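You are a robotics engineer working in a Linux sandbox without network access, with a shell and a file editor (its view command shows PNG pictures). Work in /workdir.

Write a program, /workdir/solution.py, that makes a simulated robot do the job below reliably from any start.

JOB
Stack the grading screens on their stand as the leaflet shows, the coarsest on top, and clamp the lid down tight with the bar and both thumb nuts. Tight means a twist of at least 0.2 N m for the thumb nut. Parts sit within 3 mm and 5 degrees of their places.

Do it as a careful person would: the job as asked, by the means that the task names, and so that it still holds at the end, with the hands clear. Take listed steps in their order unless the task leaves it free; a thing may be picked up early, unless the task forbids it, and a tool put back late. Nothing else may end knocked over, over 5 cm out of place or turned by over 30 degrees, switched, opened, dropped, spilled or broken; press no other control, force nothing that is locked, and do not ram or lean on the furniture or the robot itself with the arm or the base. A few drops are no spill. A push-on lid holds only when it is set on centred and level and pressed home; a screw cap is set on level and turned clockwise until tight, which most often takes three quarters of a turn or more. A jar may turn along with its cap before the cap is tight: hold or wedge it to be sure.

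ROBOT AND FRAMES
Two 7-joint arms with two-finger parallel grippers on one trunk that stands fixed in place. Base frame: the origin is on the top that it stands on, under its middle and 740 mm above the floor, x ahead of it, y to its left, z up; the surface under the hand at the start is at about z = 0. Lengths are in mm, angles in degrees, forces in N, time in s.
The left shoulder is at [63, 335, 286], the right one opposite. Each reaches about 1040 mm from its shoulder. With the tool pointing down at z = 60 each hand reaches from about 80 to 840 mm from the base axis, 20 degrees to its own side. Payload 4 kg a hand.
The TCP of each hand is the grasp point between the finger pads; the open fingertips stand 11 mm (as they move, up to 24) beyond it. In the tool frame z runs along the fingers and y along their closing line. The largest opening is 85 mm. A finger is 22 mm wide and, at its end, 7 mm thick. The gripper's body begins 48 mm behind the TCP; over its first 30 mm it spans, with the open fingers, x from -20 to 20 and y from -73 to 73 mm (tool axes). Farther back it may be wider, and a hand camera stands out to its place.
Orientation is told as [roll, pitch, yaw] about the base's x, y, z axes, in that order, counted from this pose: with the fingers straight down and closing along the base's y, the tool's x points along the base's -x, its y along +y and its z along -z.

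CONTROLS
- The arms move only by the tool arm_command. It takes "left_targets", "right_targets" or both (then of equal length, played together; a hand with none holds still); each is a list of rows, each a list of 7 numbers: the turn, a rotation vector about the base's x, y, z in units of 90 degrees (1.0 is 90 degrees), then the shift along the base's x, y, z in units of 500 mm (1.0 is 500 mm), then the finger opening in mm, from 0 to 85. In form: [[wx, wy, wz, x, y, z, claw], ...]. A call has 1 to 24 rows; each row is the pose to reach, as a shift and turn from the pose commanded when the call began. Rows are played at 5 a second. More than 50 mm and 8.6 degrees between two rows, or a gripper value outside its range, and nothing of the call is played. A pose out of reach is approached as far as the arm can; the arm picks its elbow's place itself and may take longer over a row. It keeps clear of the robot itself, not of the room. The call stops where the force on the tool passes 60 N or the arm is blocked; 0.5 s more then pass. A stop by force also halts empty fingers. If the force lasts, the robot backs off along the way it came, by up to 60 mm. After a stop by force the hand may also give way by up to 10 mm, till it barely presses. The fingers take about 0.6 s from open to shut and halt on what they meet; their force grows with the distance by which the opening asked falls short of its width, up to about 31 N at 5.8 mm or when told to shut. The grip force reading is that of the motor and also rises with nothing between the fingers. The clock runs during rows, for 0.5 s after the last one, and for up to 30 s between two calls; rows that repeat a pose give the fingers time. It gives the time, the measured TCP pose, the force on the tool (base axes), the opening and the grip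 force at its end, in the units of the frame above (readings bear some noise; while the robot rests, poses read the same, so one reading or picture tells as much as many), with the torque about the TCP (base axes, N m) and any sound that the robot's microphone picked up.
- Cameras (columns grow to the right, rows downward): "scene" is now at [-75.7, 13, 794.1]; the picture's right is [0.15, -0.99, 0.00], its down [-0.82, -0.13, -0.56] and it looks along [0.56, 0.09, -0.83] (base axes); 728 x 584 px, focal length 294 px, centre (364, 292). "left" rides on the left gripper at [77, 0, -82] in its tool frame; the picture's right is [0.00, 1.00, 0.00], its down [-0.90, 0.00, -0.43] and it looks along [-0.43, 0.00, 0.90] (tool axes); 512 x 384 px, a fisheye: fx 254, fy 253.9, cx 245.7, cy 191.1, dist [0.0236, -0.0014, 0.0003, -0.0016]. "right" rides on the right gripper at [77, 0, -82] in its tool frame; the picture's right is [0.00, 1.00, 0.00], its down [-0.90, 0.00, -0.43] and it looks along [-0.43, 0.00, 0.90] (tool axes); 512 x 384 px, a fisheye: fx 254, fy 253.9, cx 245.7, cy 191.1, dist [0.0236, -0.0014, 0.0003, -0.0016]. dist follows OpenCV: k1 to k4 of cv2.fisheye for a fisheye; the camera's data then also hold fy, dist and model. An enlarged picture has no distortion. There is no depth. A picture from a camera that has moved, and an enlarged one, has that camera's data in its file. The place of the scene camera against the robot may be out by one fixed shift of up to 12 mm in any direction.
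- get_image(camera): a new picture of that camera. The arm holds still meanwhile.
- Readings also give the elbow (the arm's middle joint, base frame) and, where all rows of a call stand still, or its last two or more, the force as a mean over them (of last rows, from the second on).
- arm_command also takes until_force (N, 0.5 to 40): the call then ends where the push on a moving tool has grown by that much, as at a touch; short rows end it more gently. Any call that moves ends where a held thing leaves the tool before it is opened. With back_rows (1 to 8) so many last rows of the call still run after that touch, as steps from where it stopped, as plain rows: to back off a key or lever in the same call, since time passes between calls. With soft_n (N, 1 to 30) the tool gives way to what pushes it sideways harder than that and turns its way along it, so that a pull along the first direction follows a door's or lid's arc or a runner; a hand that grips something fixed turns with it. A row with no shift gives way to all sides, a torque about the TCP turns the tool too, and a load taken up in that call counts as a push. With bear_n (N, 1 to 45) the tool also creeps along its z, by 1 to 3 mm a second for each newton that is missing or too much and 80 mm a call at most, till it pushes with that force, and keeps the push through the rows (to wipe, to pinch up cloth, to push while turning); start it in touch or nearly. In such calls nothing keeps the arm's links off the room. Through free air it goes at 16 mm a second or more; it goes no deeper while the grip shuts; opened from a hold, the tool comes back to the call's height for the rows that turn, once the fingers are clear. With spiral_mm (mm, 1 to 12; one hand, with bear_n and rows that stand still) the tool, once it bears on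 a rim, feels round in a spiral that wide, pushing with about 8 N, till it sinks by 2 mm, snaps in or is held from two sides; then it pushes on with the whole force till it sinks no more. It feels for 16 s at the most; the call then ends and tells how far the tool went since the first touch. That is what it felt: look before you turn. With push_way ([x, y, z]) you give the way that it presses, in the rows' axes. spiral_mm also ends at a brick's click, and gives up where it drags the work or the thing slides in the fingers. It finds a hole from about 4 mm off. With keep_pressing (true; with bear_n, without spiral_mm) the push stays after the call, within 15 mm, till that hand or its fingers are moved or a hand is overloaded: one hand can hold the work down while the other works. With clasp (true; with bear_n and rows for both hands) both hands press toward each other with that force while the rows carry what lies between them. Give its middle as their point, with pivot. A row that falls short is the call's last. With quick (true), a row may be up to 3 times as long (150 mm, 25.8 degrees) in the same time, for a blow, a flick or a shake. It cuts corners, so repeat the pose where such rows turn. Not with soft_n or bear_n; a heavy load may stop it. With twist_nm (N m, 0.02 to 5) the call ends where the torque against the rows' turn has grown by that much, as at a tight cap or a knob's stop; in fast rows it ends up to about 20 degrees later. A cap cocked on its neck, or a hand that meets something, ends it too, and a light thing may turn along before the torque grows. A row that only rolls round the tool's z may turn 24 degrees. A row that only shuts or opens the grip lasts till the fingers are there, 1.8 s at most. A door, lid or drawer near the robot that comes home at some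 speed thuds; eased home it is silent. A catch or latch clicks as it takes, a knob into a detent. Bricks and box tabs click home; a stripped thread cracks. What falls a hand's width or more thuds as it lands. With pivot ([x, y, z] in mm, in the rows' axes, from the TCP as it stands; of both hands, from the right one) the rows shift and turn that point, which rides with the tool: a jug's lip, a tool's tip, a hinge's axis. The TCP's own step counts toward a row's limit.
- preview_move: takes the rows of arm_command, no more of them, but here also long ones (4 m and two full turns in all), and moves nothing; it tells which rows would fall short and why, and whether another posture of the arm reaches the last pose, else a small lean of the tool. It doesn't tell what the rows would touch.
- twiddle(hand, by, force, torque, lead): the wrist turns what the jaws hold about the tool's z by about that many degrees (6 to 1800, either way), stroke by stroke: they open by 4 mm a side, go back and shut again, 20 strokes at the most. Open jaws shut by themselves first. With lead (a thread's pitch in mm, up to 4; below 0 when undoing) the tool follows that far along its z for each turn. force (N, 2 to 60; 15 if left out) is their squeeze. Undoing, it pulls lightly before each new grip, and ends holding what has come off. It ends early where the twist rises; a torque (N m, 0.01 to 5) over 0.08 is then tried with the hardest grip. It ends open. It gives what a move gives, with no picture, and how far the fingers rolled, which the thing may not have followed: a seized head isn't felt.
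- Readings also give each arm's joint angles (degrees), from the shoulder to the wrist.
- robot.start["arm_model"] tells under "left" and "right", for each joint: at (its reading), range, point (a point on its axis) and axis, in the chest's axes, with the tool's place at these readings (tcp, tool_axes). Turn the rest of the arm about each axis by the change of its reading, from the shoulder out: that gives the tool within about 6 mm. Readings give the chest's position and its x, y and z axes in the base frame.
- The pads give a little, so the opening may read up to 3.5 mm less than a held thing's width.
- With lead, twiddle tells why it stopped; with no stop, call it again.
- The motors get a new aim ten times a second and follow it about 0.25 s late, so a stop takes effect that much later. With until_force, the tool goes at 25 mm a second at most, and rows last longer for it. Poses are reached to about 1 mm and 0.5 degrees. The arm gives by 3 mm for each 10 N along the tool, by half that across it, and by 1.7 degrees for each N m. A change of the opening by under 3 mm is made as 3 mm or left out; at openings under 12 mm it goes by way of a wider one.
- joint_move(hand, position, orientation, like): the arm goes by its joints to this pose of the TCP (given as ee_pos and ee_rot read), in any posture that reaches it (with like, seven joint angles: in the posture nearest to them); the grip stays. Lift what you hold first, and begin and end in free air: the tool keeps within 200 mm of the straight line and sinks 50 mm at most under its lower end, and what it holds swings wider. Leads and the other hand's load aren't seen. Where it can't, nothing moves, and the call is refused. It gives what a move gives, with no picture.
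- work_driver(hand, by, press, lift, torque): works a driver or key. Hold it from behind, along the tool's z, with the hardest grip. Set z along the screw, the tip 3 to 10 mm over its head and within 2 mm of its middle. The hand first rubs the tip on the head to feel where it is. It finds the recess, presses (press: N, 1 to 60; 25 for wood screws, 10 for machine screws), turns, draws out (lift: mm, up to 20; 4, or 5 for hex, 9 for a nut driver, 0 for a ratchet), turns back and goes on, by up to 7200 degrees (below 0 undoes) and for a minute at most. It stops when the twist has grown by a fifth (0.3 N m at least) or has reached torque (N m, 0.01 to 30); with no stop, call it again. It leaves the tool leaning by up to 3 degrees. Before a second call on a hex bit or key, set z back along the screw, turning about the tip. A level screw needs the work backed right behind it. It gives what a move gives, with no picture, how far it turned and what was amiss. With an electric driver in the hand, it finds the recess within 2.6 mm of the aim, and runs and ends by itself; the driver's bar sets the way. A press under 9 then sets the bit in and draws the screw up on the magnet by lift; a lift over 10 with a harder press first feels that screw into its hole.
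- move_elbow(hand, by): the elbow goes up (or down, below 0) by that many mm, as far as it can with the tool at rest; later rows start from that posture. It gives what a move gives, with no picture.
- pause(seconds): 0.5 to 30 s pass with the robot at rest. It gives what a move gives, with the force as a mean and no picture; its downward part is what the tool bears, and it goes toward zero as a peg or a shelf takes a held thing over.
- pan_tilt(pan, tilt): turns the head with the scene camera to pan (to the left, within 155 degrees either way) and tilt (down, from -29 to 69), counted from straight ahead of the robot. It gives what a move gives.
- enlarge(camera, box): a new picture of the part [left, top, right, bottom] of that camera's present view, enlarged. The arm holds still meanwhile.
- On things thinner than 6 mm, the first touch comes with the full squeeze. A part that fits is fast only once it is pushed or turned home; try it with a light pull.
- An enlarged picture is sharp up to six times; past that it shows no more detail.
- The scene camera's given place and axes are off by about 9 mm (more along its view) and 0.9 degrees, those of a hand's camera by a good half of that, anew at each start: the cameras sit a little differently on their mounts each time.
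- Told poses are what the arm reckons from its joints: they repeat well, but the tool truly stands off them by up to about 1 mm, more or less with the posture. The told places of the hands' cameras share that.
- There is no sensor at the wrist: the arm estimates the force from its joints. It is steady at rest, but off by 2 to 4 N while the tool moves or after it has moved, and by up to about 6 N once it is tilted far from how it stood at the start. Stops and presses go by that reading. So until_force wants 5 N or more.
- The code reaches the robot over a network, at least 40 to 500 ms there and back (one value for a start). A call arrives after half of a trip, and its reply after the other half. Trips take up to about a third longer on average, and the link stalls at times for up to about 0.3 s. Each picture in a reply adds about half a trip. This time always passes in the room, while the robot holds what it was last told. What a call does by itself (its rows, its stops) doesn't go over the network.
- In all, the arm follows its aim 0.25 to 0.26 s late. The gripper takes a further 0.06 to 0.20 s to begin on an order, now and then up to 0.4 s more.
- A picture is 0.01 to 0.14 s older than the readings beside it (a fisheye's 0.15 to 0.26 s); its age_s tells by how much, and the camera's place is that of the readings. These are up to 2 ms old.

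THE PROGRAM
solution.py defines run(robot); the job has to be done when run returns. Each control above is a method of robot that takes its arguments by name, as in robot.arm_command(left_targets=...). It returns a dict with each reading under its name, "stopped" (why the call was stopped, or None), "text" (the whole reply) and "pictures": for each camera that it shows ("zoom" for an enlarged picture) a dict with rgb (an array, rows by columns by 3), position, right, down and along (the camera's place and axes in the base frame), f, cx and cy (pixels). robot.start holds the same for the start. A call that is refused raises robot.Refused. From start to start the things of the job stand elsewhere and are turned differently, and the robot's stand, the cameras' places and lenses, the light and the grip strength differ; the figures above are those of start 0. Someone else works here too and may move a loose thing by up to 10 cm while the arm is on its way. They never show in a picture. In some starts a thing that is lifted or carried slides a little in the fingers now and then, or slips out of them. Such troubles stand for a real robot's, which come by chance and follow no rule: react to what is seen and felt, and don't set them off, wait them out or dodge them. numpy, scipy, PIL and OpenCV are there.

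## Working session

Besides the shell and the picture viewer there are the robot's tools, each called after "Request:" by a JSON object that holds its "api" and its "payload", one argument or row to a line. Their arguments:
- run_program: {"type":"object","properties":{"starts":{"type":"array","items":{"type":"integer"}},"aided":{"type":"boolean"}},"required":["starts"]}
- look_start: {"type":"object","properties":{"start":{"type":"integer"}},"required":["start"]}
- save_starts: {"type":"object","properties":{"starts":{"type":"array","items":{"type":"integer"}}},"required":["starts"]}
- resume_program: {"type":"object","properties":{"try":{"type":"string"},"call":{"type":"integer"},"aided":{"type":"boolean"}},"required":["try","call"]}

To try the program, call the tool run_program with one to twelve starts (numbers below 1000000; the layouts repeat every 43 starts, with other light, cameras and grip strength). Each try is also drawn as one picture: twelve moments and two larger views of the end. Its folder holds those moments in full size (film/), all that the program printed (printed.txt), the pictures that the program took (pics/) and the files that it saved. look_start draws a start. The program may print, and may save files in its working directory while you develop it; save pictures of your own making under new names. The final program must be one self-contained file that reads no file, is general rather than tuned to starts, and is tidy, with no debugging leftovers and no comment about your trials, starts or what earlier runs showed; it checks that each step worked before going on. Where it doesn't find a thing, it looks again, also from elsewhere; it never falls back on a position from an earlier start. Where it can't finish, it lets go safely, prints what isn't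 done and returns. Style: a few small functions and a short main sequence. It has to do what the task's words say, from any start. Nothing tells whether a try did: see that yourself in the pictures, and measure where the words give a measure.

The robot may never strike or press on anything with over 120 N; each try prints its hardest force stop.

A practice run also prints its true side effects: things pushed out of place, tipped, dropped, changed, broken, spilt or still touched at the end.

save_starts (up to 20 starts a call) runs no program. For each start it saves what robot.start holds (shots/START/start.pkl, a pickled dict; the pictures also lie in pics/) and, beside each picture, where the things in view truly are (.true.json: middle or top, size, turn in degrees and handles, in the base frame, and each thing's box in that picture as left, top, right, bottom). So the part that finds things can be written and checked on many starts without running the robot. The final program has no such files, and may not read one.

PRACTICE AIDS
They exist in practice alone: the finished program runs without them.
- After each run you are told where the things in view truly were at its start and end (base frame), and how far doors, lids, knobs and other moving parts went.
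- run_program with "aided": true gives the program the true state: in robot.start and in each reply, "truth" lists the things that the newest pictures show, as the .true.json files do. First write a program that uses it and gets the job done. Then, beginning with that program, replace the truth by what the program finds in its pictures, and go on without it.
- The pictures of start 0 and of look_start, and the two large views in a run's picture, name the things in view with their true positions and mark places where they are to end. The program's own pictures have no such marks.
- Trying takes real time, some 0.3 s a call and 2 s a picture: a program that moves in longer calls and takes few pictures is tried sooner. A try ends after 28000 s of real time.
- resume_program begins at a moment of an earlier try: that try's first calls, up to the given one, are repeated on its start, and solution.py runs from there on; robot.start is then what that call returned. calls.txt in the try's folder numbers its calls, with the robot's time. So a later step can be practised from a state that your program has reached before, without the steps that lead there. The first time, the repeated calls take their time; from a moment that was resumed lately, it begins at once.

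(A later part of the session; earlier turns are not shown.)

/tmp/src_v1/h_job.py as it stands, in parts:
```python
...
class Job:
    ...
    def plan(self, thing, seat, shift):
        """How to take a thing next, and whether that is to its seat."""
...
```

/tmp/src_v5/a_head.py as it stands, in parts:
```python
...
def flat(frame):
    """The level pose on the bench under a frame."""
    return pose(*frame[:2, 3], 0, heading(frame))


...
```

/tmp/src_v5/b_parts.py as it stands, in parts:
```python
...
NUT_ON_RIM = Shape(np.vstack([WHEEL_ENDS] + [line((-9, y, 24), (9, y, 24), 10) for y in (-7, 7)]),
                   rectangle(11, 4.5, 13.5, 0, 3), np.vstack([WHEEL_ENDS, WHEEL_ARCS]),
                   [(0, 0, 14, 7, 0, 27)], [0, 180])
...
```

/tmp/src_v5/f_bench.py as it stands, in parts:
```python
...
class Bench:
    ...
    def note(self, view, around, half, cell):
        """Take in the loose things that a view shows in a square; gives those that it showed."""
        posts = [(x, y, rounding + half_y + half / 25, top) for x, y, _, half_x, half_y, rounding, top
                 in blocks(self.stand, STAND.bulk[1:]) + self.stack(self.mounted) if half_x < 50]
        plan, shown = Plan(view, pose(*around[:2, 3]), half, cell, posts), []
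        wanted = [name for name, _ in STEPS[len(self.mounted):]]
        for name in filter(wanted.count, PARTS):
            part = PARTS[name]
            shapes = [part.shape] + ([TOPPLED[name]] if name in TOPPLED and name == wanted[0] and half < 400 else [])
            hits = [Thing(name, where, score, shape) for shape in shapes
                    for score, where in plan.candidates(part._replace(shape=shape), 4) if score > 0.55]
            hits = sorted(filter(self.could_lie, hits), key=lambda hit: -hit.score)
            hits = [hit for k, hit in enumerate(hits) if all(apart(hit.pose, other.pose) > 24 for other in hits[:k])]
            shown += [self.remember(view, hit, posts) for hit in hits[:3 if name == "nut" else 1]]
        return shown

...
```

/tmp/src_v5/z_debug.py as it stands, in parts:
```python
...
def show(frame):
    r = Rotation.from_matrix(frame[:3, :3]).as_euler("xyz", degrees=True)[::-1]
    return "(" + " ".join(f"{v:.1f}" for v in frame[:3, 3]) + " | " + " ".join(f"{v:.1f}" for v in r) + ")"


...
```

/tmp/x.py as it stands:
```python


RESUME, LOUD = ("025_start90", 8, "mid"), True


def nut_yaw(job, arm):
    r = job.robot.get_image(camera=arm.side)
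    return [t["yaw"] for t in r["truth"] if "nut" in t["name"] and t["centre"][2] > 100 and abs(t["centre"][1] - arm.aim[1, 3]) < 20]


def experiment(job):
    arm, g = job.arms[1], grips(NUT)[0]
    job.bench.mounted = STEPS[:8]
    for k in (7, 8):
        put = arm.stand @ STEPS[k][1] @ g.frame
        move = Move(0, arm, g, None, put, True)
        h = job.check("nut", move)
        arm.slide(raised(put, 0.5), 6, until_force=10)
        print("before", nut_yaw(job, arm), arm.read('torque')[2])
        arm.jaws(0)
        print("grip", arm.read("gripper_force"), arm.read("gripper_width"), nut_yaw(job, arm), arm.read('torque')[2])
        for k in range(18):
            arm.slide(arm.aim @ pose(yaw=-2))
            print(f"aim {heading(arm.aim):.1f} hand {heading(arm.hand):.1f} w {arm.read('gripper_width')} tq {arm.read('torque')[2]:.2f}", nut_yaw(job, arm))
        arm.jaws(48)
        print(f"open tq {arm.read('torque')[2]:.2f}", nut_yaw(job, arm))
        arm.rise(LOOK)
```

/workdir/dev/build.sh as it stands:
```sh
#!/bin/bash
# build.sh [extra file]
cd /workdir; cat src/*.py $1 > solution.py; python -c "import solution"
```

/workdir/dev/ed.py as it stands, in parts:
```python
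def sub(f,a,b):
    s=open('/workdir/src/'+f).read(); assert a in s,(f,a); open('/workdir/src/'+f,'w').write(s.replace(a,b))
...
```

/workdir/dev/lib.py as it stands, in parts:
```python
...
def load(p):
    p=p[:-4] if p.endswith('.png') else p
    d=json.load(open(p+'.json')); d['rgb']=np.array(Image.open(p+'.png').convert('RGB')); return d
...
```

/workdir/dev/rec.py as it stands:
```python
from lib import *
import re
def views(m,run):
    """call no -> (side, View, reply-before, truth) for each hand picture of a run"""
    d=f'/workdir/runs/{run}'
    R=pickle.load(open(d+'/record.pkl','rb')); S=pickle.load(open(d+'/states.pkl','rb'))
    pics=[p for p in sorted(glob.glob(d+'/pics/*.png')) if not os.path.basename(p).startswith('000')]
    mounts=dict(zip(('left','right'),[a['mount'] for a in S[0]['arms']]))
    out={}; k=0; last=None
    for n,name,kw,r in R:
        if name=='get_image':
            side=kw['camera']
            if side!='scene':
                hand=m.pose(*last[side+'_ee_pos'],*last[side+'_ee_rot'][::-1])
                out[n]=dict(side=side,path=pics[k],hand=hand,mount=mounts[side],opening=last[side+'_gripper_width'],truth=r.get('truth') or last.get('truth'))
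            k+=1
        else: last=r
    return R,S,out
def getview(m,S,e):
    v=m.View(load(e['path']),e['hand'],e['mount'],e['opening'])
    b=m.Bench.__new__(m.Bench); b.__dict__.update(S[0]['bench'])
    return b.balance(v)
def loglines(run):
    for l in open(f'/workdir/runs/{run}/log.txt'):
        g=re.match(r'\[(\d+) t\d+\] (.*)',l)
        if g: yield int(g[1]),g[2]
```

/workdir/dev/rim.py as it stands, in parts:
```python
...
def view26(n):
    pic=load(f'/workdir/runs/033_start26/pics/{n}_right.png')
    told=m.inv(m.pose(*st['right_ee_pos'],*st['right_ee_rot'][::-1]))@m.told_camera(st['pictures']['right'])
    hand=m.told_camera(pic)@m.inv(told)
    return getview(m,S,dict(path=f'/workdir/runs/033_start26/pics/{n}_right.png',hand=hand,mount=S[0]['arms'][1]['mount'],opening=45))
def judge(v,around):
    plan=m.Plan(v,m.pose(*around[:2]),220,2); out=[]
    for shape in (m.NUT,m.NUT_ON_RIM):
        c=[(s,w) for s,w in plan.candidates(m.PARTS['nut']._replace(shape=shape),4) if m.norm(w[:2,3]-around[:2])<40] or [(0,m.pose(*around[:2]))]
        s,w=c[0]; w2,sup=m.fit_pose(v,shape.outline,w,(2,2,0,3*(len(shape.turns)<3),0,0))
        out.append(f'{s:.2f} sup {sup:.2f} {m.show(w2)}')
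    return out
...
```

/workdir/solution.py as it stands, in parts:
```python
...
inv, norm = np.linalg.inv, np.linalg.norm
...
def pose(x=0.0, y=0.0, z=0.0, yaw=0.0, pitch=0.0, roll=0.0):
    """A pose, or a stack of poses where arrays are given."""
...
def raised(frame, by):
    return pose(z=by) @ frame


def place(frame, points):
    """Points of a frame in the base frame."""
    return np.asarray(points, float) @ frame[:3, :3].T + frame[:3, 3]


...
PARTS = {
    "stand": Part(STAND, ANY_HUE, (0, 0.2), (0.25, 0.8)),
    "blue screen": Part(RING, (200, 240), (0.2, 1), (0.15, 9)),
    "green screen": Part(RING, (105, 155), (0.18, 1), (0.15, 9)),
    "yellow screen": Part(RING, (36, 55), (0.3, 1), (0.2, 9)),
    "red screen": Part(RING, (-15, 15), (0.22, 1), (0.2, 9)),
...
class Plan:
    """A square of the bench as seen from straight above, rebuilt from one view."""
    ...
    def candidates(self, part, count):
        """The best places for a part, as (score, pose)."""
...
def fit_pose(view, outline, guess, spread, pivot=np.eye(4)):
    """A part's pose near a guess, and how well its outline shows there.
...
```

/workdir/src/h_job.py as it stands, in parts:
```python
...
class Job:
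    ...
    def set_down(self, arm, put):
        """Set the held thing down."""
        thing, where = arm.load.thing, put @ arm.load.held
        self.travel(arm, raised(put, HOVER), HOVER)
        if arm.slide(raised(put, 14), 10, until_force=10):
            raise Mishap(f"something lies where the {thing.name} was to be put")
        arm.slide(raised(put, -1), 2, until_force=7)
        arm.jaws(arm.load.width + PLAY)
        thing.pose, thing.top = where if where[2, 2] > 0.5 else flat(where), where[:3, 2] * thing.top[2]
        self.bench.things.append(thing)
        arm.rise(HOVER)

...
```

```bash
cd /workdir; cat > dev/rim2.py <<'E'
import sys; sys.path.insert(0,'/workdir/dev')
from rec import *
import solution as m
from multiprocessing import Pool
def one(run):
    out=[]
    try: R,S,V=views(m,run)
    except Exception as e: return out
    for n,l in loglines(run):
        if not l.startswith('inspect nut') or n not in V: continue
        p=np.array(list(map(float,l.split('(')[1].split('|')[0].split())))
        if p[2]>10: continue
        e=V[n]; T=[t for t in (e['truth'] or []) if t['name']=='thumb nut' and np.hypot(*(np.array(t['centre'][:2])-p[:2]))<25]
        if not T: continue
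        v=getview(m,S,e); plan=m.Plan(v,m.pose(*p[:2]),60,2); row=[]
        for shape in (m.NUT,m.NUT_ON_RIM):
            c=[(s,w) for s,w in plan.candidates(m.PARTS['nut']._replace(shape=shape),4) if m.norm(w[:2,3]-p[:2])<20] or [(0,m.pose(*p[:2]))]
            s,w=c[0]; w2,sup=m.fit_pose(v,shape.outline,m.raised(w,p[2]),(2,2,0,3*(len(shape.turns)<3),0,0)); row+=[s,sup]
        out.append((run,n,T[0]['centre'][2],*row,np.hypot(*(m.place(m.inv(v.hand),p)[:2]))))
    return out
if __name__=='__main__':
    runs=[os.path.basename(d) for d in sorted(glob.glob('/workdir/runs/0[23]*'))+glob.glob('/workdir/runs/019*') if os.path.exists(d+'/states.pkl')]
    rows=sum(Pool(2).map(one,runs),[]); pickle.dump(rows,open('/tmp/rim2.pkl','wb'))
E
time python dev/rim2.py; python - <<'E'
import pickle,numpy as np
rows=pickle.load(open('/tmp/rim2.pkl','rb'))
F=[r for r in rows if r[2]<10]; Rm=[r for r in rows if r[2]>=10]
print(len(F),len(Rm))
f=lambda r:print(r[0],r[1],r[2],'flat %.2f sup %.2f | rim %.2f sup %.2f | off %.0f'%r[3:])
for r in Rm: f(r)
print('lowest score margin'); [f(r) for r in sorted(F,key=lambda r:r[3]-r[5])[:12]]
print('lowest support margin'); [f(r) for r in sorted(F,key=lambda r:r[4]-r[6])[:12]]
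print('lowest support'); [f(r) for r in sorted(F,key=lambda r:r[4])[:12]]
E
```

```text
192 5
030_start17 383 14.0 flat 0.82 sup 0.59 | rim 0.80 sup 0.78 | off 12
030_start17 390 14.0 flat 0.80 sup 0.54 | rim 0.79 sup 0.88 | off 0
030_start17 397 14.0 flat 0.39 sup 0.63 | rim 0.81 sup 0.85 | off 1
019_start12 20 14.0 flat 0.00 sup 0.34 | rim 0.00 sup 0.39 | off 0
019_start12 25 14.0 flat 0.48 sup 0.59 | rim 0.70 sup 0.74 | off 0
lowest score margin
023_start15 193 7.0 flat 0.90 sup 0.95 | rim 0.67 sup 0.70 | off 3
024_start52 274 7.0 flat 0.73 sup 0.86 | rim 0.50 sup 0.47 | off 2
031_start94 341 7.0 flat 0.68 sup 0.91 | rim 0.44 sup 0.49 | off 2
030_start61 244 7.0 flat 0.92 sup 0.94 | rim 0.68 sup 0.54 | off 0
024_start58 266 7.0 flat 0.83 sup 0.96 | rim 0.57 sup 0.38 | off 31
031_start101 262 7.0 flat 0.86 sup 0.83 | rim 0.60 sup 0.42 | off 31
024_start58 208 7.0 flat 0.92 sup 0.95 | rim 0.66 sup 0.62 | off 6
023_start15 251 7.0 flat 0.77 sup 0.92 | rim 0.50 sup 0.38 | off 32
030_start90 272 7.0 flat 0.80 sup 0.84 | rim 0.53 sup 0.53 | off 2
025_start88 197 7.0 flat 0.90 sup 0.79 | rim 0.63 sup 0.39 | off 46
030_start14 287 7.0 flat 0.75 sup 0.92 | rim 0.47 sup 0.47 | off 2
031_start95 251 7.0 flat 0.89 sup 0.99 | rim 0.61 sup 0.49 | off 1
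lowest support margin
024_start46 259 7.0 flat 0.97 sup 0.62 | rim 0.35 sup 0.47 | off 22
030_start60 275 7.0 flat 0.95 sup 0.76 | rim 0.52 sup 0.59 | off 29
024_start46 262 7.0 flat 0.97 sup 0.62 | rim 0.48 sup 0.40 | off 1
025_start59 223 7.0 flat 0.92 sup 0.74 | rim 0.56 sup 0.51 | off 1
032_start103 305 7.0 flat 0.94 sup 0.86 | rim 0.51 sup 0.63 | off 29
023_start15 193 7.0 flat 0.90 sup 0.95 | rim 0.67 sup 0.70 | off 3
023_start49 263 7.0 flat 0.90 sup 0.77 | rim 0.54 sup 0.49 | off 1
030_start17 405 7.0 flat 0.93 sup 0.83 | rim 0.60 sup 0.53 | off 3
025_start89 246 7.0 flat 0.84 sup 0.81 | rim 0.49 sup 0.51 | off 4
030_start90 272 7.0 flat 0.80 sup 0.84 | rim 0.53 sup 0.53 | off 2
024_start53 273 7.0 flat 0.94 sup 0.78 | rim 0.53 sup 0.46 | off 14
031_start96 288 7.0 flat 0.93 sup 0.88 | rim 0.53 sup 0.56 | off 7
lowest support
024_start46 259 7.0 flat 0.97 sup 0.62 | rim 0.35 sup 0.47 | off 22
024_start46 262 7.0 flat 0.97 sup 0.62 | rim 0.48 sup 0.40 | off 1
025_start59 223 7.0 flat 0.92 sup 0.74 | rim 0.56 sup 0.51 | off 1
030_start60 275 7.0 flat 0.95 sup 0.76 | rim 0.52 sup 0.59 | off 29
030_start90 230 7.0 flat 0.92 sup 0.76 | rim 0.56 sup 0.39 | off 2
023_start49 263 7.0 flat 0.90 sup 0.77 | rim 0.54 sup 0.49 | off 1
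024_start53 273 7.0 flat 0.94 sup 0.78 | rim 0.53 sup 0.46 | off 14
025_start88 197 7.0 flat 0.90 sup 0.79 | rim 0.63 sup 0.39 | off 46
031_start101 209 7.0 flat 0.93 sup 0.80 | rim 0.62 sup 0.46 | off 5
025_start90 276 7.0 flat 0.84 sup 0.80 | rim 0.52 sup 0.48 | off 2
025_start89 246 7.0 flat 0.84 sup 0.81 | rim 0.49 sup 0.51 | off 4
023_start49 218 7.0 flat 0.95 sup 0.82 | rim 0.60 sup 0.34 | off 2
real	0m29.009s
user	0m53.793s
sys	0m1.277s
```

```bash
cd /workdir; python - <<'E'
import sys; sys.path.insert(0,'dev')
from ed import sub
sub('f_bench.py','''            hits = sorted(filter(self.could_lie, hits), key=lambda hit: -hit.score)
''','''            # Seen face on, a nut on its rim passes for a flat one; a flat one hardly passes for one on its rim.
            hits = sorted(filter(self.could_lie, hits), key=lambda hit: -hit.score - 0.13 * (hit.shape is NUT_ON_RIM))
''')
sub('h_job.py','''        thing.pose, thing.top = where if where[2, 2] > 0.5 else flat(where), where[:3, 2] * thing.top[2]
''','''        thing.pose, thing.top = where, where[:3, 2] * thing.top[2]
        if where[2, 2] < 0.5:
            thing.pose, thing.shape = flat(where @ pose(z=7)) @ pose(yaw=90), NUT_ON_RIM
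''')
E
dev/build.sh; cat > /tmp/t.py <<'E'
import sys; sys.path.insert(0,'/workdir/dev')
from rim import *
for n,k,p in ((385,'flat',(475,-331)),(450,'flat',(410,-200)),(529,'flat',(404,-166)),(532,'flat',(404,-166)),(585,'flat',(439,-137)),(588,'flat',(439,-137))):
    v=view26(n); print(n,k,*judge(v,np.array(p)),sep=' | ')
for pitch in (80,-80):
  for yaw in (0,50,200):
    w=m.pose(100,200,0,yaw)@m.pose(z=14.5,pitch=pitch)@m.pose(z=-7); f=m.flat(w@m.pose(z=7))@m.pose(yaw=90); print(m.show(f), w[:3,2].round(2), f[:3,1].round(2))
E
python /tmp/t.py; grep -n "" runs/033_start26/calls.txt | sed -n 294,302p
```

```text
385 | flat | 0.94 sup 0.79 (476.0 -330.4 0.0 | 0.0 0.0 0.0) | 0.57 sup 0.45 (476.9 -326.8 0.0 | 14.6 0.0 -0.0)
450 | flat | 0.95 sup 0.84 (408.9 -182.3 0.0 | 0.0 0.0 0.0) | 0.61 sup 0.39 (405.3 -180.6 0.0 | 41.6 -0.0 -0.0)
529 | flat | 0.94 sup 0.86 (403.8 -166.3 -0.0 | -0.0 -0.0 -0.0) | 0.59 sup 0.44 (401.3 -163.9 -0.0 | 20.1 -0.0 -0.0)
532 | flat | 0.92 sup 0.97 (404.4 -165.8 -0.0 | 0.0 -0.0 -0.0) | 0.56 sup 0.52 (404.5 -173.1 -0.0 | -1.0 -0.0 -0.0)
585 | flat | 0.93 sup 0.99 (438.8 -137.2 -0.0 | -0.0 -0.0 -0.0) | 0.56 sup 0.59 (441.0 -144.5 -0.0 | 19.2 0.0 -0.0)
588 | flat | 0.97 sup 1.00 (438.4 -137.9 0.0 | -0.0 -0.0 -0.0) | 0.59 sup 0.35 (437.0 -139.2 -0.0 | 72.7 -0.0 -0.0)
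(100.0 200.0 0.0 | 90.0 0.0 0.0) [0.98 0.   0.17] [-1.  0.  0.]
(100.0 200.0 0.0 | 140.0 0.0 0.0) [0.63 0.75 0.17] [-0.64 -0.77  0.  ]
(100.0 200.0 0.0 | -70.0 0.0 0.0) [-0.93 -0.34  0.17] [0.94 0.34 0.  ]
(100.0 200.0 0.0 | 90.0 0.0 0.0) [-0.98  0.    0.17] [-1.  0.  0.]
(100.0 200.0 0.0 | 140.0 0.0 0.0) [-0.63 -0.75  0.17] [-0.64 -0.77  0.  ]
(100.0 200.0 0.0 | -70.0 0.0 0.0) [0.93 0.34 0.17] [0.94 0.34 0.  ]
294:294 743.4 s arm_command
295:295 744.6 s arm_command
296:296 745.8 s arm_command
297:297 746.9 s arm_command
298:298 748.4 s joint_move
299:299 749.5 s pause
300:300 749.6 s get_image
301:301 751.8 s arm_command
302:302 754.4 s joint_move
```

```bash
cd /workdir; echo 'RESUME = ("034_start26", 8, True)' > /tmp/x.py; dev/build.sh /tmp/x.py; tail -2 solution.py
```

```text
        pickle.dump(STATES, open("states.pkl", "wb"))
RESUME = ("034_start26", 8, True)
```

Request:
{"api": "resume_program", "payload": {
  "try": "033_start26",
  "call": 297,
  "aided": true
}}

```text
start 26: the program ran to its end; ended at 1146 s after 110 calls; force stops 0; side effects: none; picture: runs/035_start26/film.png
truly, at the start (base frame, mm): catch pan middle [454.0, -127.0, 16.0], turned -84.0 degrees; blue grading screen middle [148.0, 163.0, 16.0], turned 1.0 degrees; green grading screen middle [323.0, -282.0, 16.0], turned -118.0 degrees; yellow grading screen middle [658.0, 174.0, 16.0], turned -19.0 degrees; red grading screen middle [177.0, -23.0, 16.0], turned 85.0 degrees; screen lid middle [261.0, 378.0, 12.0], turned -113.0 degrees; clamp bar middle [492.0, 148.0, 7.0], turned 76.0 degrees; thumb nut middle [479.0, 292.0, 7.0], turned -168.0 degrees; thumb nut middle [487.0, -305.0, 7.0], turned -69.0 degrees; grading leaflet middle [642.0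, -184.0, 133.0], turned -89.0 degrees
truly, at the end (base frame, mm): catch pan middle [329.0, 40.0, 32.0], turned -90.0 degrees; blue grading screen middle [329.0, 40.0, 58.0], turned -90.0 degrees; green grading screen middle [329.0, 40.0, 84.0], turned -90.0 degrees; yellow grading screen middle [329.0, 40.0, 110.0], turned -90.0 degrees; red grading screen middle [328.0, 40.0, 136.0], turned -90.0 degrees; screen lid middle [346.0, 41.0, 158.0], turned -66.0 degrees; clamp bar middle [346.0, 39.0, 177.0], turned 90.0 degrees; thumb nut middle [346.0, 114.0, 191.0], turned 153.0 degrees; thumb nut middle [346.0, -34.0, 191.0], turned 52.0 degrees; grading leaflet middle [642.0, -184.0, 133.0], turned -89.0 degrees; scrap tray middle [306.0, 540.0, 11.0], turned -90.0 degrees
[33 t815] MISHAP nut: the nut meets no thread this way up
```

```bash
cd /workdir; cut -c1-160 runs/035_start26/log.txt
```

```text
[0 t0] STEP 8 nut
[1 t0] take nut right True 0.00 (480.3 -303.4 25.4 | -15.0 0.0 0.0) (345.3 -32.9 208.6 | -179.9 0.0 -0.1)
[5 t751] inspect nut True (489.8 -318.9 -0.0 | 133.9 -0.0 0.0) 0.80 0.83 TOPPLED
[5 t751] take nut right False -6.20 (486.9 -315.9 44.0 | 133.9 10.0 0.0) False
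[9 t767] inspect nut True (488.8 -317.3 -0.0 | 138.5 -0.0 -0.0) 0.74 0.76 TOPPLED
[13 t778] take nut right True 0.00 (475.3 -332.5 25.4 | 33.5 -0.0 0.0) (345.3 -32.9 208.6 | -179.9 0.0 -0.1)
[18 t788] inspect nut True (472.1 -335.1 0.0 | -0.0 0.0 -0.0) 0.94 0.94 False
[21 t795] gripped 28.00 (0.1 0.2 -0.0 | 0.2 0.1 0.0)
[27 t808] hold (0.0 -0.3 -0.6 | 0.0 0.0 -0.0) 0.99
[31 t811] hold (0.0 -0.0 -0.0 | 0.0 0.0 0.0) 0.99
[33 t815] down (-0.2 -0.2 2.1 | -0.1 -0.0 0.1) -5.90 [1.5 1.5 2.5]
[33 t815] MISHAP nut: the nut meets no thread this way up
[40 t832] take nut right False -12.00 (469.9 -326.5 27.2 | 105.0 30.0 0.0) (409.1 -188.9 27.1 | -30.0 -50.0 0.0)
[44 t837] inspect nut True (472.6 -335.2 0.0 | -0.0 0.0 0.0) 0.96 0.85 False
[47 t845] gripped 28.00 (-0.0 0.2 -0.4 | -0.2 -0.2 -0.1)
[57 t873] take nut right False 0.00 (425.5 -198.4 42.5 | 60.0 0.0 0.0) False
[61 t884] inspect nut True (419.5 -205.7 -0.0 | 59.4 0.0 -0.0) 0.79 0.90 TOPPLED
[65 t893] take nut right True 0.00 (401.9 -195.3 25.4 | 59.4 0.0 -0.0) (345.3 -32.9 208.6 | -179.9 0.0 -0.1)
[69 t897] inspect nut True (400.6 -195.1 0.0 | -0.0 0.0 0.0) 0.92 0.97 False
[72 t904] gripped 27.20 (-0.5 0.2 -0.0 | 0.0 -0.2 0.2)
[77 t914] hold (0.0 -0.3 0.1 | -0.0 0.0 -0.0) 0.93
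[81 t918] hold (0.0 -0.0 -0.0 | 0.0 0.0 -0.0) 0.97
[83 t921] down (-0.7 -0.3 8.9 | 0.0 -0.1 0.1) 0.90 [0.6 2.3 2.5]
[84 t982] twiddle None 840.00 (346.1 -32.6 215.3 | 59.4 -0.2 0.3) [  59.2   19.7   18.1  101.2   -7.3   60.2 -159. ]
[89 t993] check nut True (0.0 -0.1 4.6 | 0.0 0.0 0.0) 0.84
[91 t1064] twiddle None 900.00 (345.7 -33.2 208.3 | 0.0 -0.4 0.2) [  97.    47.6   91.8  103.6  -48.4   81.8 -175.7]
[98 t1077] check nut True (0.0 -0.1 1.4 | 0.0 0.0 0.0) 0.84
[100 t1125] twiddle the twist at the wrist rose to the torque asked for 424.00 (345.2 -33.0 208.6 | 173.4 -0.3 -0.1) [ 73.   22.3  37.5 102.2 -15.6  60.9 -36.5]
[105 t1131] check nut True (0.0 -0.1 0.3 | -0.0 0.0 0.0) 0.80
[108 t1143] nip (345.4 -32.7 208.9 | 120.5 0.0 -0.1)
```

```bash
cd /workdir; dev/build.sh; tail -1 solution.py
```

```text
        pickle.dump(STATES, open("states.pkl", "wb"))
```

Request:
{"api": "run_program", "payload": {
  "starts": [63,64,65,66,67,68,69,70,71,72,73,74],
  "aided": true
}}

```text
start 63: the program ran to its end; ended at 1877 s after 779 calls; force stops 0; side effects: none; picture: runs/036_start63/film.png
truly, at the start (base frame, mm): catch pan middle [431.0, -195.0, 16.0], turned -93.0 degrees; blue grading screen middle [163.0, 66.0, 16.0], turned 48.0 degrees; green grading screen middle [401.0, -373.0, 16.0], turned -43.0 degrees; yellow grading screen middle [561.0, 182.0, 16.0], turned 13.0 degrees; red grading screen middle [157.0, -155.0, 16.0], turned 6.0 degrees; screen lid middle [312.0, 334.0, 12.0], turned -20.0 degrees; clamp bar middle [567.0, 34.0, 7.0], turned 174.0 degrees; thumb nut middle [103.0, 230.0, 7.0], turned 33.0 degrees; thumb nut middle [269.0, -113.0, 7.0], turned -44.0 degrees
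truly, at the end (base frame, mm): catch pan middle [329.0, -10.0, 32.0], turned -90.0 degrees; blue grading screen middle [329.0, -10.0, 58.0], turned -90.0 degrees; green grading screen middle [329.0, -10.0, 84.0], turned -89.0 degrees; yellow grading screen middle [328.0, -9.0, 110.0], turned -91.0 degrees; red grading screen middle [327.0, -10.0, 136.0], turned -90.0 degrees; screen lid middle [241.0, 78.0, 13.0], turned 162.0 degrees; clamp bar middle [567.0, 34.0, 7.0], turned 174.0 degrees; thumb nut middle [103.0, 230.0, 7.0], turned 33.0 degrees; thumb nut middle [269.0, -113.0, 7.0], turned -44.0 degrees; scrap tray middle [306.0, 490.0, 11.0], turned -90.0 degrees; burr nut middle [276.0, 670.0, 7.0], turned -90.0 degrees
[183 t396] MISHAP lid: the lid slipped out of the fingers
[188 t403] MISHAP lid: the lid isn't where it was
[231 t515] MISHAP lid: no lid is to be seen
[273 t619] MISHAP lid: no lid is to be seen
[315 t723] MISHAP lid: no lid is to be seen
[357 t827] MISHAP lid: no lid is to be seen
[399 t930] MISHAP lid: no lid is to be seen
[441 t1034] MISHAP lid: no lid is to be seen
[483 t1138] MISHAP lid: no lid is to be seen
[525 t1242] MISHAP lid: no lid is to be seen
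[567 t1348] MISHAP lid: no lid is to be seen
[609 t1454] MISHAP lid: no lid is to be seen
[651 t1559] MISHAP lid: no lid is to be seen
[693 t1664] MISHAP lid: no lid is to be seen
[735 t1770] MISHAP lid: no lid is to be seen
[777 t1874] MISHAP lid: no lid is to be seen
Not done: lid, bar, nut, nut, tightening, because no lid is to be seen.

start 64: the program ran to its end; ended at 1154 s after 391 calls; force stops 0; side effects: none; picture: runs/036_start64/film.png
truly, at the start (base frame, mm): catch pan middle [451.0, -360.0, 16.0], turned 23.0 degrees; blue grading screen middle [138.0, -6.0, 16.0], turned 27.0 degrees; green grading screen middle [189.0, -478.0, 16.0], turned -86.0 degrees; yellow grading screen middle [586.0, 118.0, 16.0], turned -155.0 degrees; red grading screen middle [136.0, -198.0, 16.0], turned 105.0 degrees; screen lid middle [348.0, 229.0, 12.0], turned 91.0 degrees; clamp bar middle [493.0, -106.0, 7.0], turned -90.0 degrees; thumb nut middle [435.0, 37.0, 7.0], turned -113.0 degrees; thumb nut middle [168.0, -368.0, 7.0], turned -84.0 degrees; grading leaflet middle [647.0, -334.0, 133.0], turned -91.0 degrees
truly, at the end (base frame, mm): catch pan middle [329.0, -110.0, 32.0], turned -90.0 degrees; blue grading screen middle [328.0, -110.0, 58.0], turned -90.0 degrees; green grading screen middle [329.0, -110.0, 84.0], turned -90.0 degrees; yellow grading screen middle [329.0, -110.0, 110.0], turned -90.0 degrees; red grading screen middle [329.0, -111.0, 136.0], turned -90.0 degrees; screen lid middle [346.0, -110.0, 158.0], turned 121.0 degrees; clamp bar middle [346.0, -110.0, 177.0], turned 89.0 degrees; thumb nut middle [346.0, -36.0, 191.0], turned -179.0 degrees; thumb nut middle [346.0, -184.0, 191.0],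 turned -102.0 degrees; grading leaflet middle [647.0, -334.0, 133.0], turned -91.0 degrees

start 65: the program ran to its end; ended at 1258 s after 436 calls; force stops 0; side effects: none; picture: runs/036_start65/film.png
truly, at the start (base frame, mm): catch pan middle [376.0, -224.0, 16.0], turned -86.0 degrees; blue grading screen middle [243.0, 169.0, 16.0], turned 19.0 degrees; green grading screen middle [291.0, -421.0, 16.0], turned 31.0 degrees; yellow grading screen middle [445.0, 174.0, 16.0], turned 62.0 degrees; red grading screen middle [122.0, -194.0, 16.0], turned -78.0 degrees; screen lid middle [58.0, 192.0, 12.0], turned -147.0 degrees; clamp bar middle [523.0, 35.0, 7.0], turned 171.0 degrees; thumb nut middle [181.0, -40.0, 7.0], turned -57.0 degrees; thumb nut middle [414.0, -74.0, 7.0], turned 93.0 degrees; grading leaflet middle [590.0, -300.0, 133.0], turned -90.0 degrees
truly, at the end (base frame, mm): catch pan middle [278.0, -60.0, 32.0], turned -90.0 degrees; blue grading screen middle [278.0, -60.0, 58.0], turned -90.0 degrees; green grading screen middle [279.0, -60.0, 84.0], turned -90.0 degrees; yellow grading screen middle [279.0, -60.0, 110.0], turned -90.0 degrees; red grading screen middle [279.0, -60.0, 136.0], turned -90.0 degrees; screen lid middle [296.0, -60.0, 158.0], turned -9.0 degrees; clamp bar middle [296.0, -60.0, 177.0], turned 90.0 degrees; thumb nut middle [296.0, -134.0, 191.0], turned 148.0 degrees; thumb nut middle [296.0, 14.0, 191.0], turned 131.0 degrees; grading leaflet middle [590.0, -300.0, 133.0], turned -90.0 degrees
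[250 t546] MISHAP nut: the fingers missed the nut
[256 t553] MISHAP nut: the nut isn't where it was
[317 t842] MISHAP nut: the nut slipped out of the fingers

start 66: the program ran to its end; ended at 1179 s after 405 calls; force stops 0; side effects: none; picture: runs/036_start66/film.png
truly, at the start (base frame, mm): catch pan middle [459.0, -395.0, 16.0], turned -90.0 degrees; blue grading screen middle [335.0, -1.0, 16.0], turned -119.0 degrees; green grading screen middle [200.0, -574.0, 16.0], turned 29.0 degrees; yellow grading screen middle [606.0, -4.0, 16.0], turned 25.0 degrees; red grading screen middle [179.0, -215.0, 16.0], turned -101.0 degrees; screen lid middle [136.0, 65.0, 12.0], turned 153.0 degrees; clamp bar middle [484.0, -222.0, 7.0], turned -74.0 degrees; thumb nut middle [483.0, 66.0, 7.0], turned 49.0 degrees; thumb nut middle [378.0, -513.0, 7.0], turned -33.0 degrees
truly, at the end (base frame, mm): catch pan middle [328.0, -210.0, 32.0], turned -90.0 degrees; blue grading screen middle [329.0, -210.0, 58.0], turned -90.0 degrees; green grading screen middle [328.0, -210.0, 84.0], turned -90.0 degrees; yellow grading screen middle [328.0, -210.0, 110.0], turned -90.0 degrees; red grading screen middle [329.0, -210.0, 136.0], turned -90.0 degrees; screen lid middle [346.0, -209.0, 158.0], turned -177.0 degrees; clamp bar middle [346.0, -210.0, 177.0], turned -90.0 degrees; thumb nut middle [346.0, -284.0, 191.0], turned 99.0 degrees; thumb nut middle [346.0, -136.0, 191.0], turned 46.0 degrees; grading leaflet middle [640.0, -450.0, 133.0], turned -90.0 degrees
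[116 t266] MISHAP green screen: the fingers missed the green screen

start 67: the program ran to its end; ended at 1227 s after 427 calls; force stops 0; side effects: none; picture: runs/036_start67/film.png
truly, at the start (base frame, mm): catch pan middle [441.0, -414.0, 16.0], turned -88.0 degrees; blue grading screen middle [148.0, -119.0, 16.0], turned 75.0 degrees; green grading screen middle [356.0, -589.0, 16.0], turned -164.0 degrees; yellow grading screen middle [554.0, -13.0, 16.0], turned 50.0 degrees; red grading screen middle [247.0, -387.0, 16.0], turned -85.0 degrees; screen lid middle [173.0, 145.0, 12.0], turned -14.0 degrees; clamp bar middle [462.0, -242.0, 7.0], turned -90.0 degrees; thumb nut middle [288.0, 157.0, 7.0], turned -69.0 degrees; thumb nut middle [480.0, -584.0, 7.0], turned -39.0 degrees; grading leaflet middle [640.0, -450.0, 133.0], turned -90.0 degrees
truly, at the end (base frame, mm): catch pan middle [329.0, -210.0, 32.0], turned -89.0 degrees; blue grading screen middle [330.0, -210.0, 58.0], turned -90.0 degrees; green grading screen middle [329.0, -210.0, 84.0], turned -90.0 degrees; yellow grading screen middle [328.0, -210.0, 110.0], turned -90.0 degrees; red grading screen middle [329.0, -211.0, 136.0], turned -90.0 degrees; screen lid middle [346.0, -210.0, 158.0], turned 79.0 degrees; clamp bar middle [346.0, -210.0, 177.0], turned -90.0 degrees; thumb nut middle [346.0, -136.0, 191.0], turned -160.0 degrees; thumb nut middle [346.0, -284.0, 191.0], turned 100.0 degrees; grading leaflet middle [640.0, -450.0, 133.0], turned -90.0 degrees
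[124 t296] MISHAP green screen: the green screen slipped out of the fingers
[132 t308] MISHAP green screen: the green screen slipped out of the fingers

start 68: the program ran to its end; ended at 1176 s after 369 calls; force stops 0; side effects: none; picture: runs/036_start68/film.png
truly, at the start (base frame, mm): catch pan middle [459.0, -179.0, 16.0], turned -91.0 degrees; blue grading screen middle [172.0, 90.0, 16.0], turned -157.0 degrees; green grading screen middle [204.0, -280.0, 16.0], turned 135.0 degrees; yellow grading screen middle [612.0, 113.0, 16.0], turned -159.0 degrees; red grading screen middle [198.0, -96.0, 16.0], turned -131.0 degrees; screen lid middle [350.0, 317.0, 12.0], turned -143.0 degrees; clamp bar middle [465.0, 8.0, 7.0], turned -96.0 degrees; thumb nut middle [570.0, 248.0, 7.0], turned 128.0 degrees; thumb nut middle [480.0, -363.0, 7.0], turned 114.0 degrees; grading leaflet middle [640.0, -250.0, 133.0], turned -90.0 degrees
truly, at the end (base frame, mm): catch pan middle [329.0, -9.0, 32.0], turned -90.0 degrees; blue grading screen middle [329.0, -10.0, 58.0], turned -90.0 degrees; green grading screen middle [329.0, -10.0, 84.0], turned -90.0 degrees; yellow grading screen middle [328.0, -10.0, 110.0], turned -90.0 degrees; red grading screen middle [328.0, -10.0, 136.0], turned -90.0 degrees; screen lid middle [346.0, -10.0, 158.0], turned -173.0 degrees; clamp bar middle [345.0, -10.0, 177.0], turned -90.0 degrees; thumb nut middle [346.0, 64.0, 191.0], turned -149.0 degrees; thumb nut middle [346.0, -84.0, 191.0], turned -102.0 degrees; grading leaflet middle [640.0, -250.0, 133.0], turned -90.0 degrees; scrap tray middle [306.0, 490.0, 11.0], turned -90.0 degrees

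start 69: the program ran to its end; ended at 1097 s after 373 calls; force stops 0; side effects: none; picture: runs/036_start69/film.png
truly, at the start (base frame, mm): catch pan middle [454.0, -127.0, 16.0], turned -84.0 degrees; blue grading screen middle [148.0, 163.0, 16.0], turned 1.0 degrees; green grading screen middle [323.0, -282.0, 16.0], turned -118.0 degrees; yellow grading screen middle [657.0, 175.0, 16.0], turned -19.0 degrees; red grading screen middle [177.0, -23.0, 16.0], turned 85.0 degrees; screen lid middle [261.0, 378.0, 12.0], turned -113.0 degrees; clamp bar middle [492.0, 148.0, 7.0], turned 76.0 degrees; thumb nut middle [479.0, 292.0, 7.0], turned -168.0 degrees; thumb nut middle [487.0, -305.0, 7.0], turned -69.0 degrees
truly, at the end (base frame, mm): catch pan middle [329.0, 40.0, 32.0], turned -90.0 degrees; blue grading screen middle [328.0, 40.0, 58.0], turned -90.0 degrees; green grading screen middle [329.0, 40.0, 84.0], turned -90.0 degrees; yellow grading screen middle [329.0, 40.0, 110.0], turned -90.0 degrees; red grading screen middle [329.0, 40.0, 136.0], turned -90.0 degrees; screen lid middle [346.0, 40.0, 158.0], turned -113.0 degrees; clamp bar middle [346.0, 40.0, 177.0], turned 89.0 degrees; thumb nut middle [346.0, -34.0, 191.0], turned 141.0 degrees; thumb nut middle [346.0, 114.0, 191.0], turned 121.0 degrees; grading leaflet middle [642.0, -184.0, 133.0], turned -89.0 degrees

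start 70: the program ran to its end; ended at 1195 s after 404 calls; force stops 0; side effects: none; picture: runs/036_start70/film.png
truly, at the start (base frame, mm): catch pan middle [437.0, -203.0, 16.0], turned 7.0 degrees; blue grading screen middle [207.0, 36.0, 16.0], turned 44.0 degrees; green grading screen middle [208.0, -384.0, 16.0], turned 4.0 degrees; yellow grading screen middle [180.0, 217.0, 16.0], turned -86.0 degrees; red grading screen middle [217.0, -231.0, 16.0], turned -87.0 degrees; screen lid middle [363.0, 341.0, 12.0], turned 77.0 degrees; clamp bar middle [518.0, 165.0, 7.0], turned -164.0 degrees; thumb nut middle [382.0, 213.0, 7.0], turned -128.0 degrees; thumb nut middle [321.0, -337.0, 7.0], turned -19.0 degrees; grading leaflet middle [613.0, -260.0, 133.0], turned -89.0 degrees
truly, at the end (base frame, mm): catch pan middle [329.0, -10.0, 32.0], turned -90.0 degrees; blue grading screen middle [329.0, -10.0, 58.0], turned -90.0 degrees; green grading screen middle [329.0, -10.0, 84.0], turned -90.0 degrees; yellow grading screen middle [330.0, -10.0, 110.0], turned -90.0 degrees; red grading screen middle [329.0, -10.0, 136.0], turned -90.0 degrees; screen lid middle [346.0, -11.0, 158.0], turned 107.0 degrees; clamp bar middle [346.0, -10.0, 177.0], turned -90.0 degrees; thumb nut middle [346.0, 64.0, 191.0], turned 138.0 degrees; thumb nut middle [346.0, -84.0, 191.0], turned 53.0 degrees; grading leaflet middle [613.0, -260.0, 133.0], turned -89.0 degrees; scrap tray middle [306.0, 490.0, 11.0], turned -90.0 degrees

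start 71: the program ran to its end; ended at 1126 s after 379 calls; force stops 0; side effects: none; picture: runs/036_start71/film.png
truly, at the start (base frame, mm): catch pan middle [431.0, -342.0, 16.0], turned -179.0 degrees; blue grading screen middle [552.0, 324.0, 16.0], turned 80.0 degrees; green grading screen middle [198.0, -351.0, 16.0], turned -94.0 degrees; yellow grading screen middle [584.0, 181.0, 16.0], turned 88.0 degrees; red grading screen middle [216.0, -190.0, 16.0], turned -141.0 degrees; screen lid middle [379.0, 188.0, 12.0], turned -28.0 degrees; clamp bar middle [536.0, 16.0, 7.0], turned 0.0 degrees; thumb nut middle [213.0, 254.0, 7.0], turned 101.0 degrees; thumb nut middle [335.0, -437.0, 7.0], turned -119.0 degrees; grading leaflet middle [640.0, -250.0, 133.0], turned -90.0 degrees
truly, at the end (base frame, mm): catch pan middle [328.0, -10.0, 32.0], turned -90.0 degrees; blue grading screen middle [329.0, -10.0, 58.0], turned -90.0 degrees; green grading screen middle [329.0, -10.0, 84.0], turned -90.0 degrees; yellow grading screen middle [328.0, -10.0, 110.0], turned -90.0 degrees; red grading screen middle [328.0, -10.0, 136.0], turned -90.0 degrees; screen lid middle [346.0, -10.0, 158.0], turned -58.0 degrees; clamp bar middle [346.0, -10.0, 177.0], turned -91.0 degrees; thumb nut middle [346.0, 64.0, 191.0], turned 169.0 degrees; thumb nut middle [346.0, -84.0, 191.0], turned 142.0 degrees; grading leaflet middle [640.0, -250.0, 133.0], turned -90.0 degrees

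start 72: the program ran to its end; ended at 1190 s after 394 calls; force stops 0; side effects: none; picture: runs/036_start72/film.png
truly, at the start (base frame, mm): catch pan middle [515.0, -176.0, 16.0], turned -47.0 degrees; blue grading screen middle [150.0, -144.0, 16.0], turned 161.0 degrees; green grading screen middle [445.0, -532.0, 16.0], turned -141.0 degrees; yellow grading screen middle [328.0, 251.0, 16.0], turned -161.0 degrees; red grading screen middle [322.0, -332.0, 16.0], turned 14.0 degrees; screen lid middle [168.0, 101.0, 12.0], turned 150.0 degrees; clamp bar middle [378.0, 85.0, 7.0], turned -108.0 degrees; thumb nut middle [243.0, -202.0, 7.0], turned 139.0 degrees; thumb nut middle [481.0, -66.0, 7.0], turned -158.0 degrees; grading leaflet middle [672.0, -46.0, 133.0], turned -44.0 degrees
truly, at the end (base frame, mm): catch pan middle [310.0, -129.0, 32.0], turned -45.0 degrees; blue grading screen middle [310.0, -129.0, 58.0], turned -45.0 degrees; green grading screen middle [310.0, -128.0, 84.0], turned -45.0 degrees; yellow grading screen middle [310.0, -129.0, 110.0], turned -45.0 degrees; red grading screen middle [310.0, -129.0, 136.0], turned -45.0 degrees; screen lid middle [322.0, -116.0, 158.0], turned 120.0 degrees; clamp bar middle [322.0, -117.0, 177.0], turned 135.0 degrees; thumb nut middle [375.0, -168.0, 191.0], turned -80.0 degrees; thumb nut middle [270.0, -64.0, 191.0], turned -4.0 degrees; grading leaflet middle [672.0, -46.0, 133.0], turned -44.0 degrees

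start 73: the program ran to its end; ended at 1143 s after 393 calls; force stops 0; side effects: none; picture: runs/036_start73/film.png
truly, at the start (base frame, mm): catch pan middle [359.0, -144.0, 16.0], turned -80.0 degrees; blue grading screen middle [141.0, 172.0, 16.0], turned 117.0 degrees; green grading screen middle [164.0, -163.0, 16.0], turned -10.0 degrees; yellow grading screen middle [582.0, 145.0, 16.0], turned -84.0 degrees; red grading screen middle [273.0, -335.0, 16.0], turned 104.0 degrees; screen lid middle [307.0, 357.0, 12.0], turned 16.0 degrees; clamp bar middle [441.0, 143.0, 7.0], turned -95.0 degrees; thumb nut middle [474.0, 275.0, 7.0], turned -42.0 degrees; thumb nut middle [384.0, 71.0, 7.0], turned 79.0 degrees; grading leaflet middle [590.0, -178.0, 133.0], turned -89.0 degrees
truly, at the end (base frame, mm): catch pan middle [279.0, 40.0, 32.0], turned -90.0 degrees; blue grading screen middle [278.0, 40.0, 58.0], turned -90.0 degrees; green grading screen middle [278.0, 40.0, 84.0], turned -90.0 degrees; yellow grading screen middle [279.0, 40.0, 110.0], turned -90.0 degrees; red grading screen middle [278.0, 40.0, 136.0], turned -90.0 degrees; screen lid middle [295.0, 39.0, 158.0], turned 46.0 degrees; clamp bar middle [296.0, 41.0, 177.0], turned -91.0 degrees; thumb nut middle [296.0, -34.0, 191.0], turned 8.0 degrees; thumb nut middle [296.0, 114.0, 191.0], turned 50.0 degrees; grading leaflet middle [590.0, -178.0, 133.0], turned -89.0 degrees
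[81 t208] MISHAP blue screen: the blue screen slipped out of the fingers

start 74: the program ran to its end; ended at 1241 s after 380 calls; force stops 0; side effects: none; picture: runs/036_start74/film.png
truly, at the start (base frame, mm): catch pan middle [438.0, -395.0, 16.0], turned -89.0 degrees; blue grading screen middle [512.0, 200.0, 16.0], turned -147.0 degrees; green grading screen middle [411.0, -553.0, 16.0], turned -160.0 degrees; yellow grading screen middle [454.0, 5.0, 16.0], turned 157.0 degrees; red grading screen middle [192.0, -347.0, 16.0], turned -161.0 degrees; screen lid middle [113.0, -143.0, 12.0], turned -28.0 degrees; clamp bar middle [493.0, -205.0, 7.0], turned -93.0 degrees; thumb nut middle [293.0, 29.0, 7.0], turned -179.0 degrees; thumb nut middle [302.0, -478.0, 7.0], turned 28.0 degrees; grading leaflet middle [645.0, -450.0, 133.0], turned -89.0 degrees
truly, at the end (base frame, mm): catch pan middle [328.0, -210.0, 32.0], turned -90.0 degrees; blue grading screen middle [328.0, -210.0, 58.0], turned -90.0 degrees; green grading screen middle [328.0, -211.0, 84.0], turned -90.0 degrees; yellow grading screen middle [329.0, -211.0, 110.0], turned -90.0 degrees; red grading screen middle [329.0, -211.0, 136.0], turned -90.0 degrees; screen lid middle [346.0, -211.0, 158.0], turned 1.0 degrees; clamp bar middle [346.0, -211.0, 177.0], turned 90.0 degrees; thumb nut middle [346.0, -136.0, 191.0], turned 72.0 degrees; thumb nut middle [346.0, -284.0, 191.0], turned 84.0 degrees; scrap tray middle [306.0, 290.0, 11.0], turned -90.0 degrees; grading leaflet middle [645.0, -450.0, 133.0], turned -89.0 degrees; hopper lid middle [466.0, 430.0, 14.0], turned -90.0 degrees; burr nut middle [276.0, 470.0, 7.0], turned -90.0 degrees
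```

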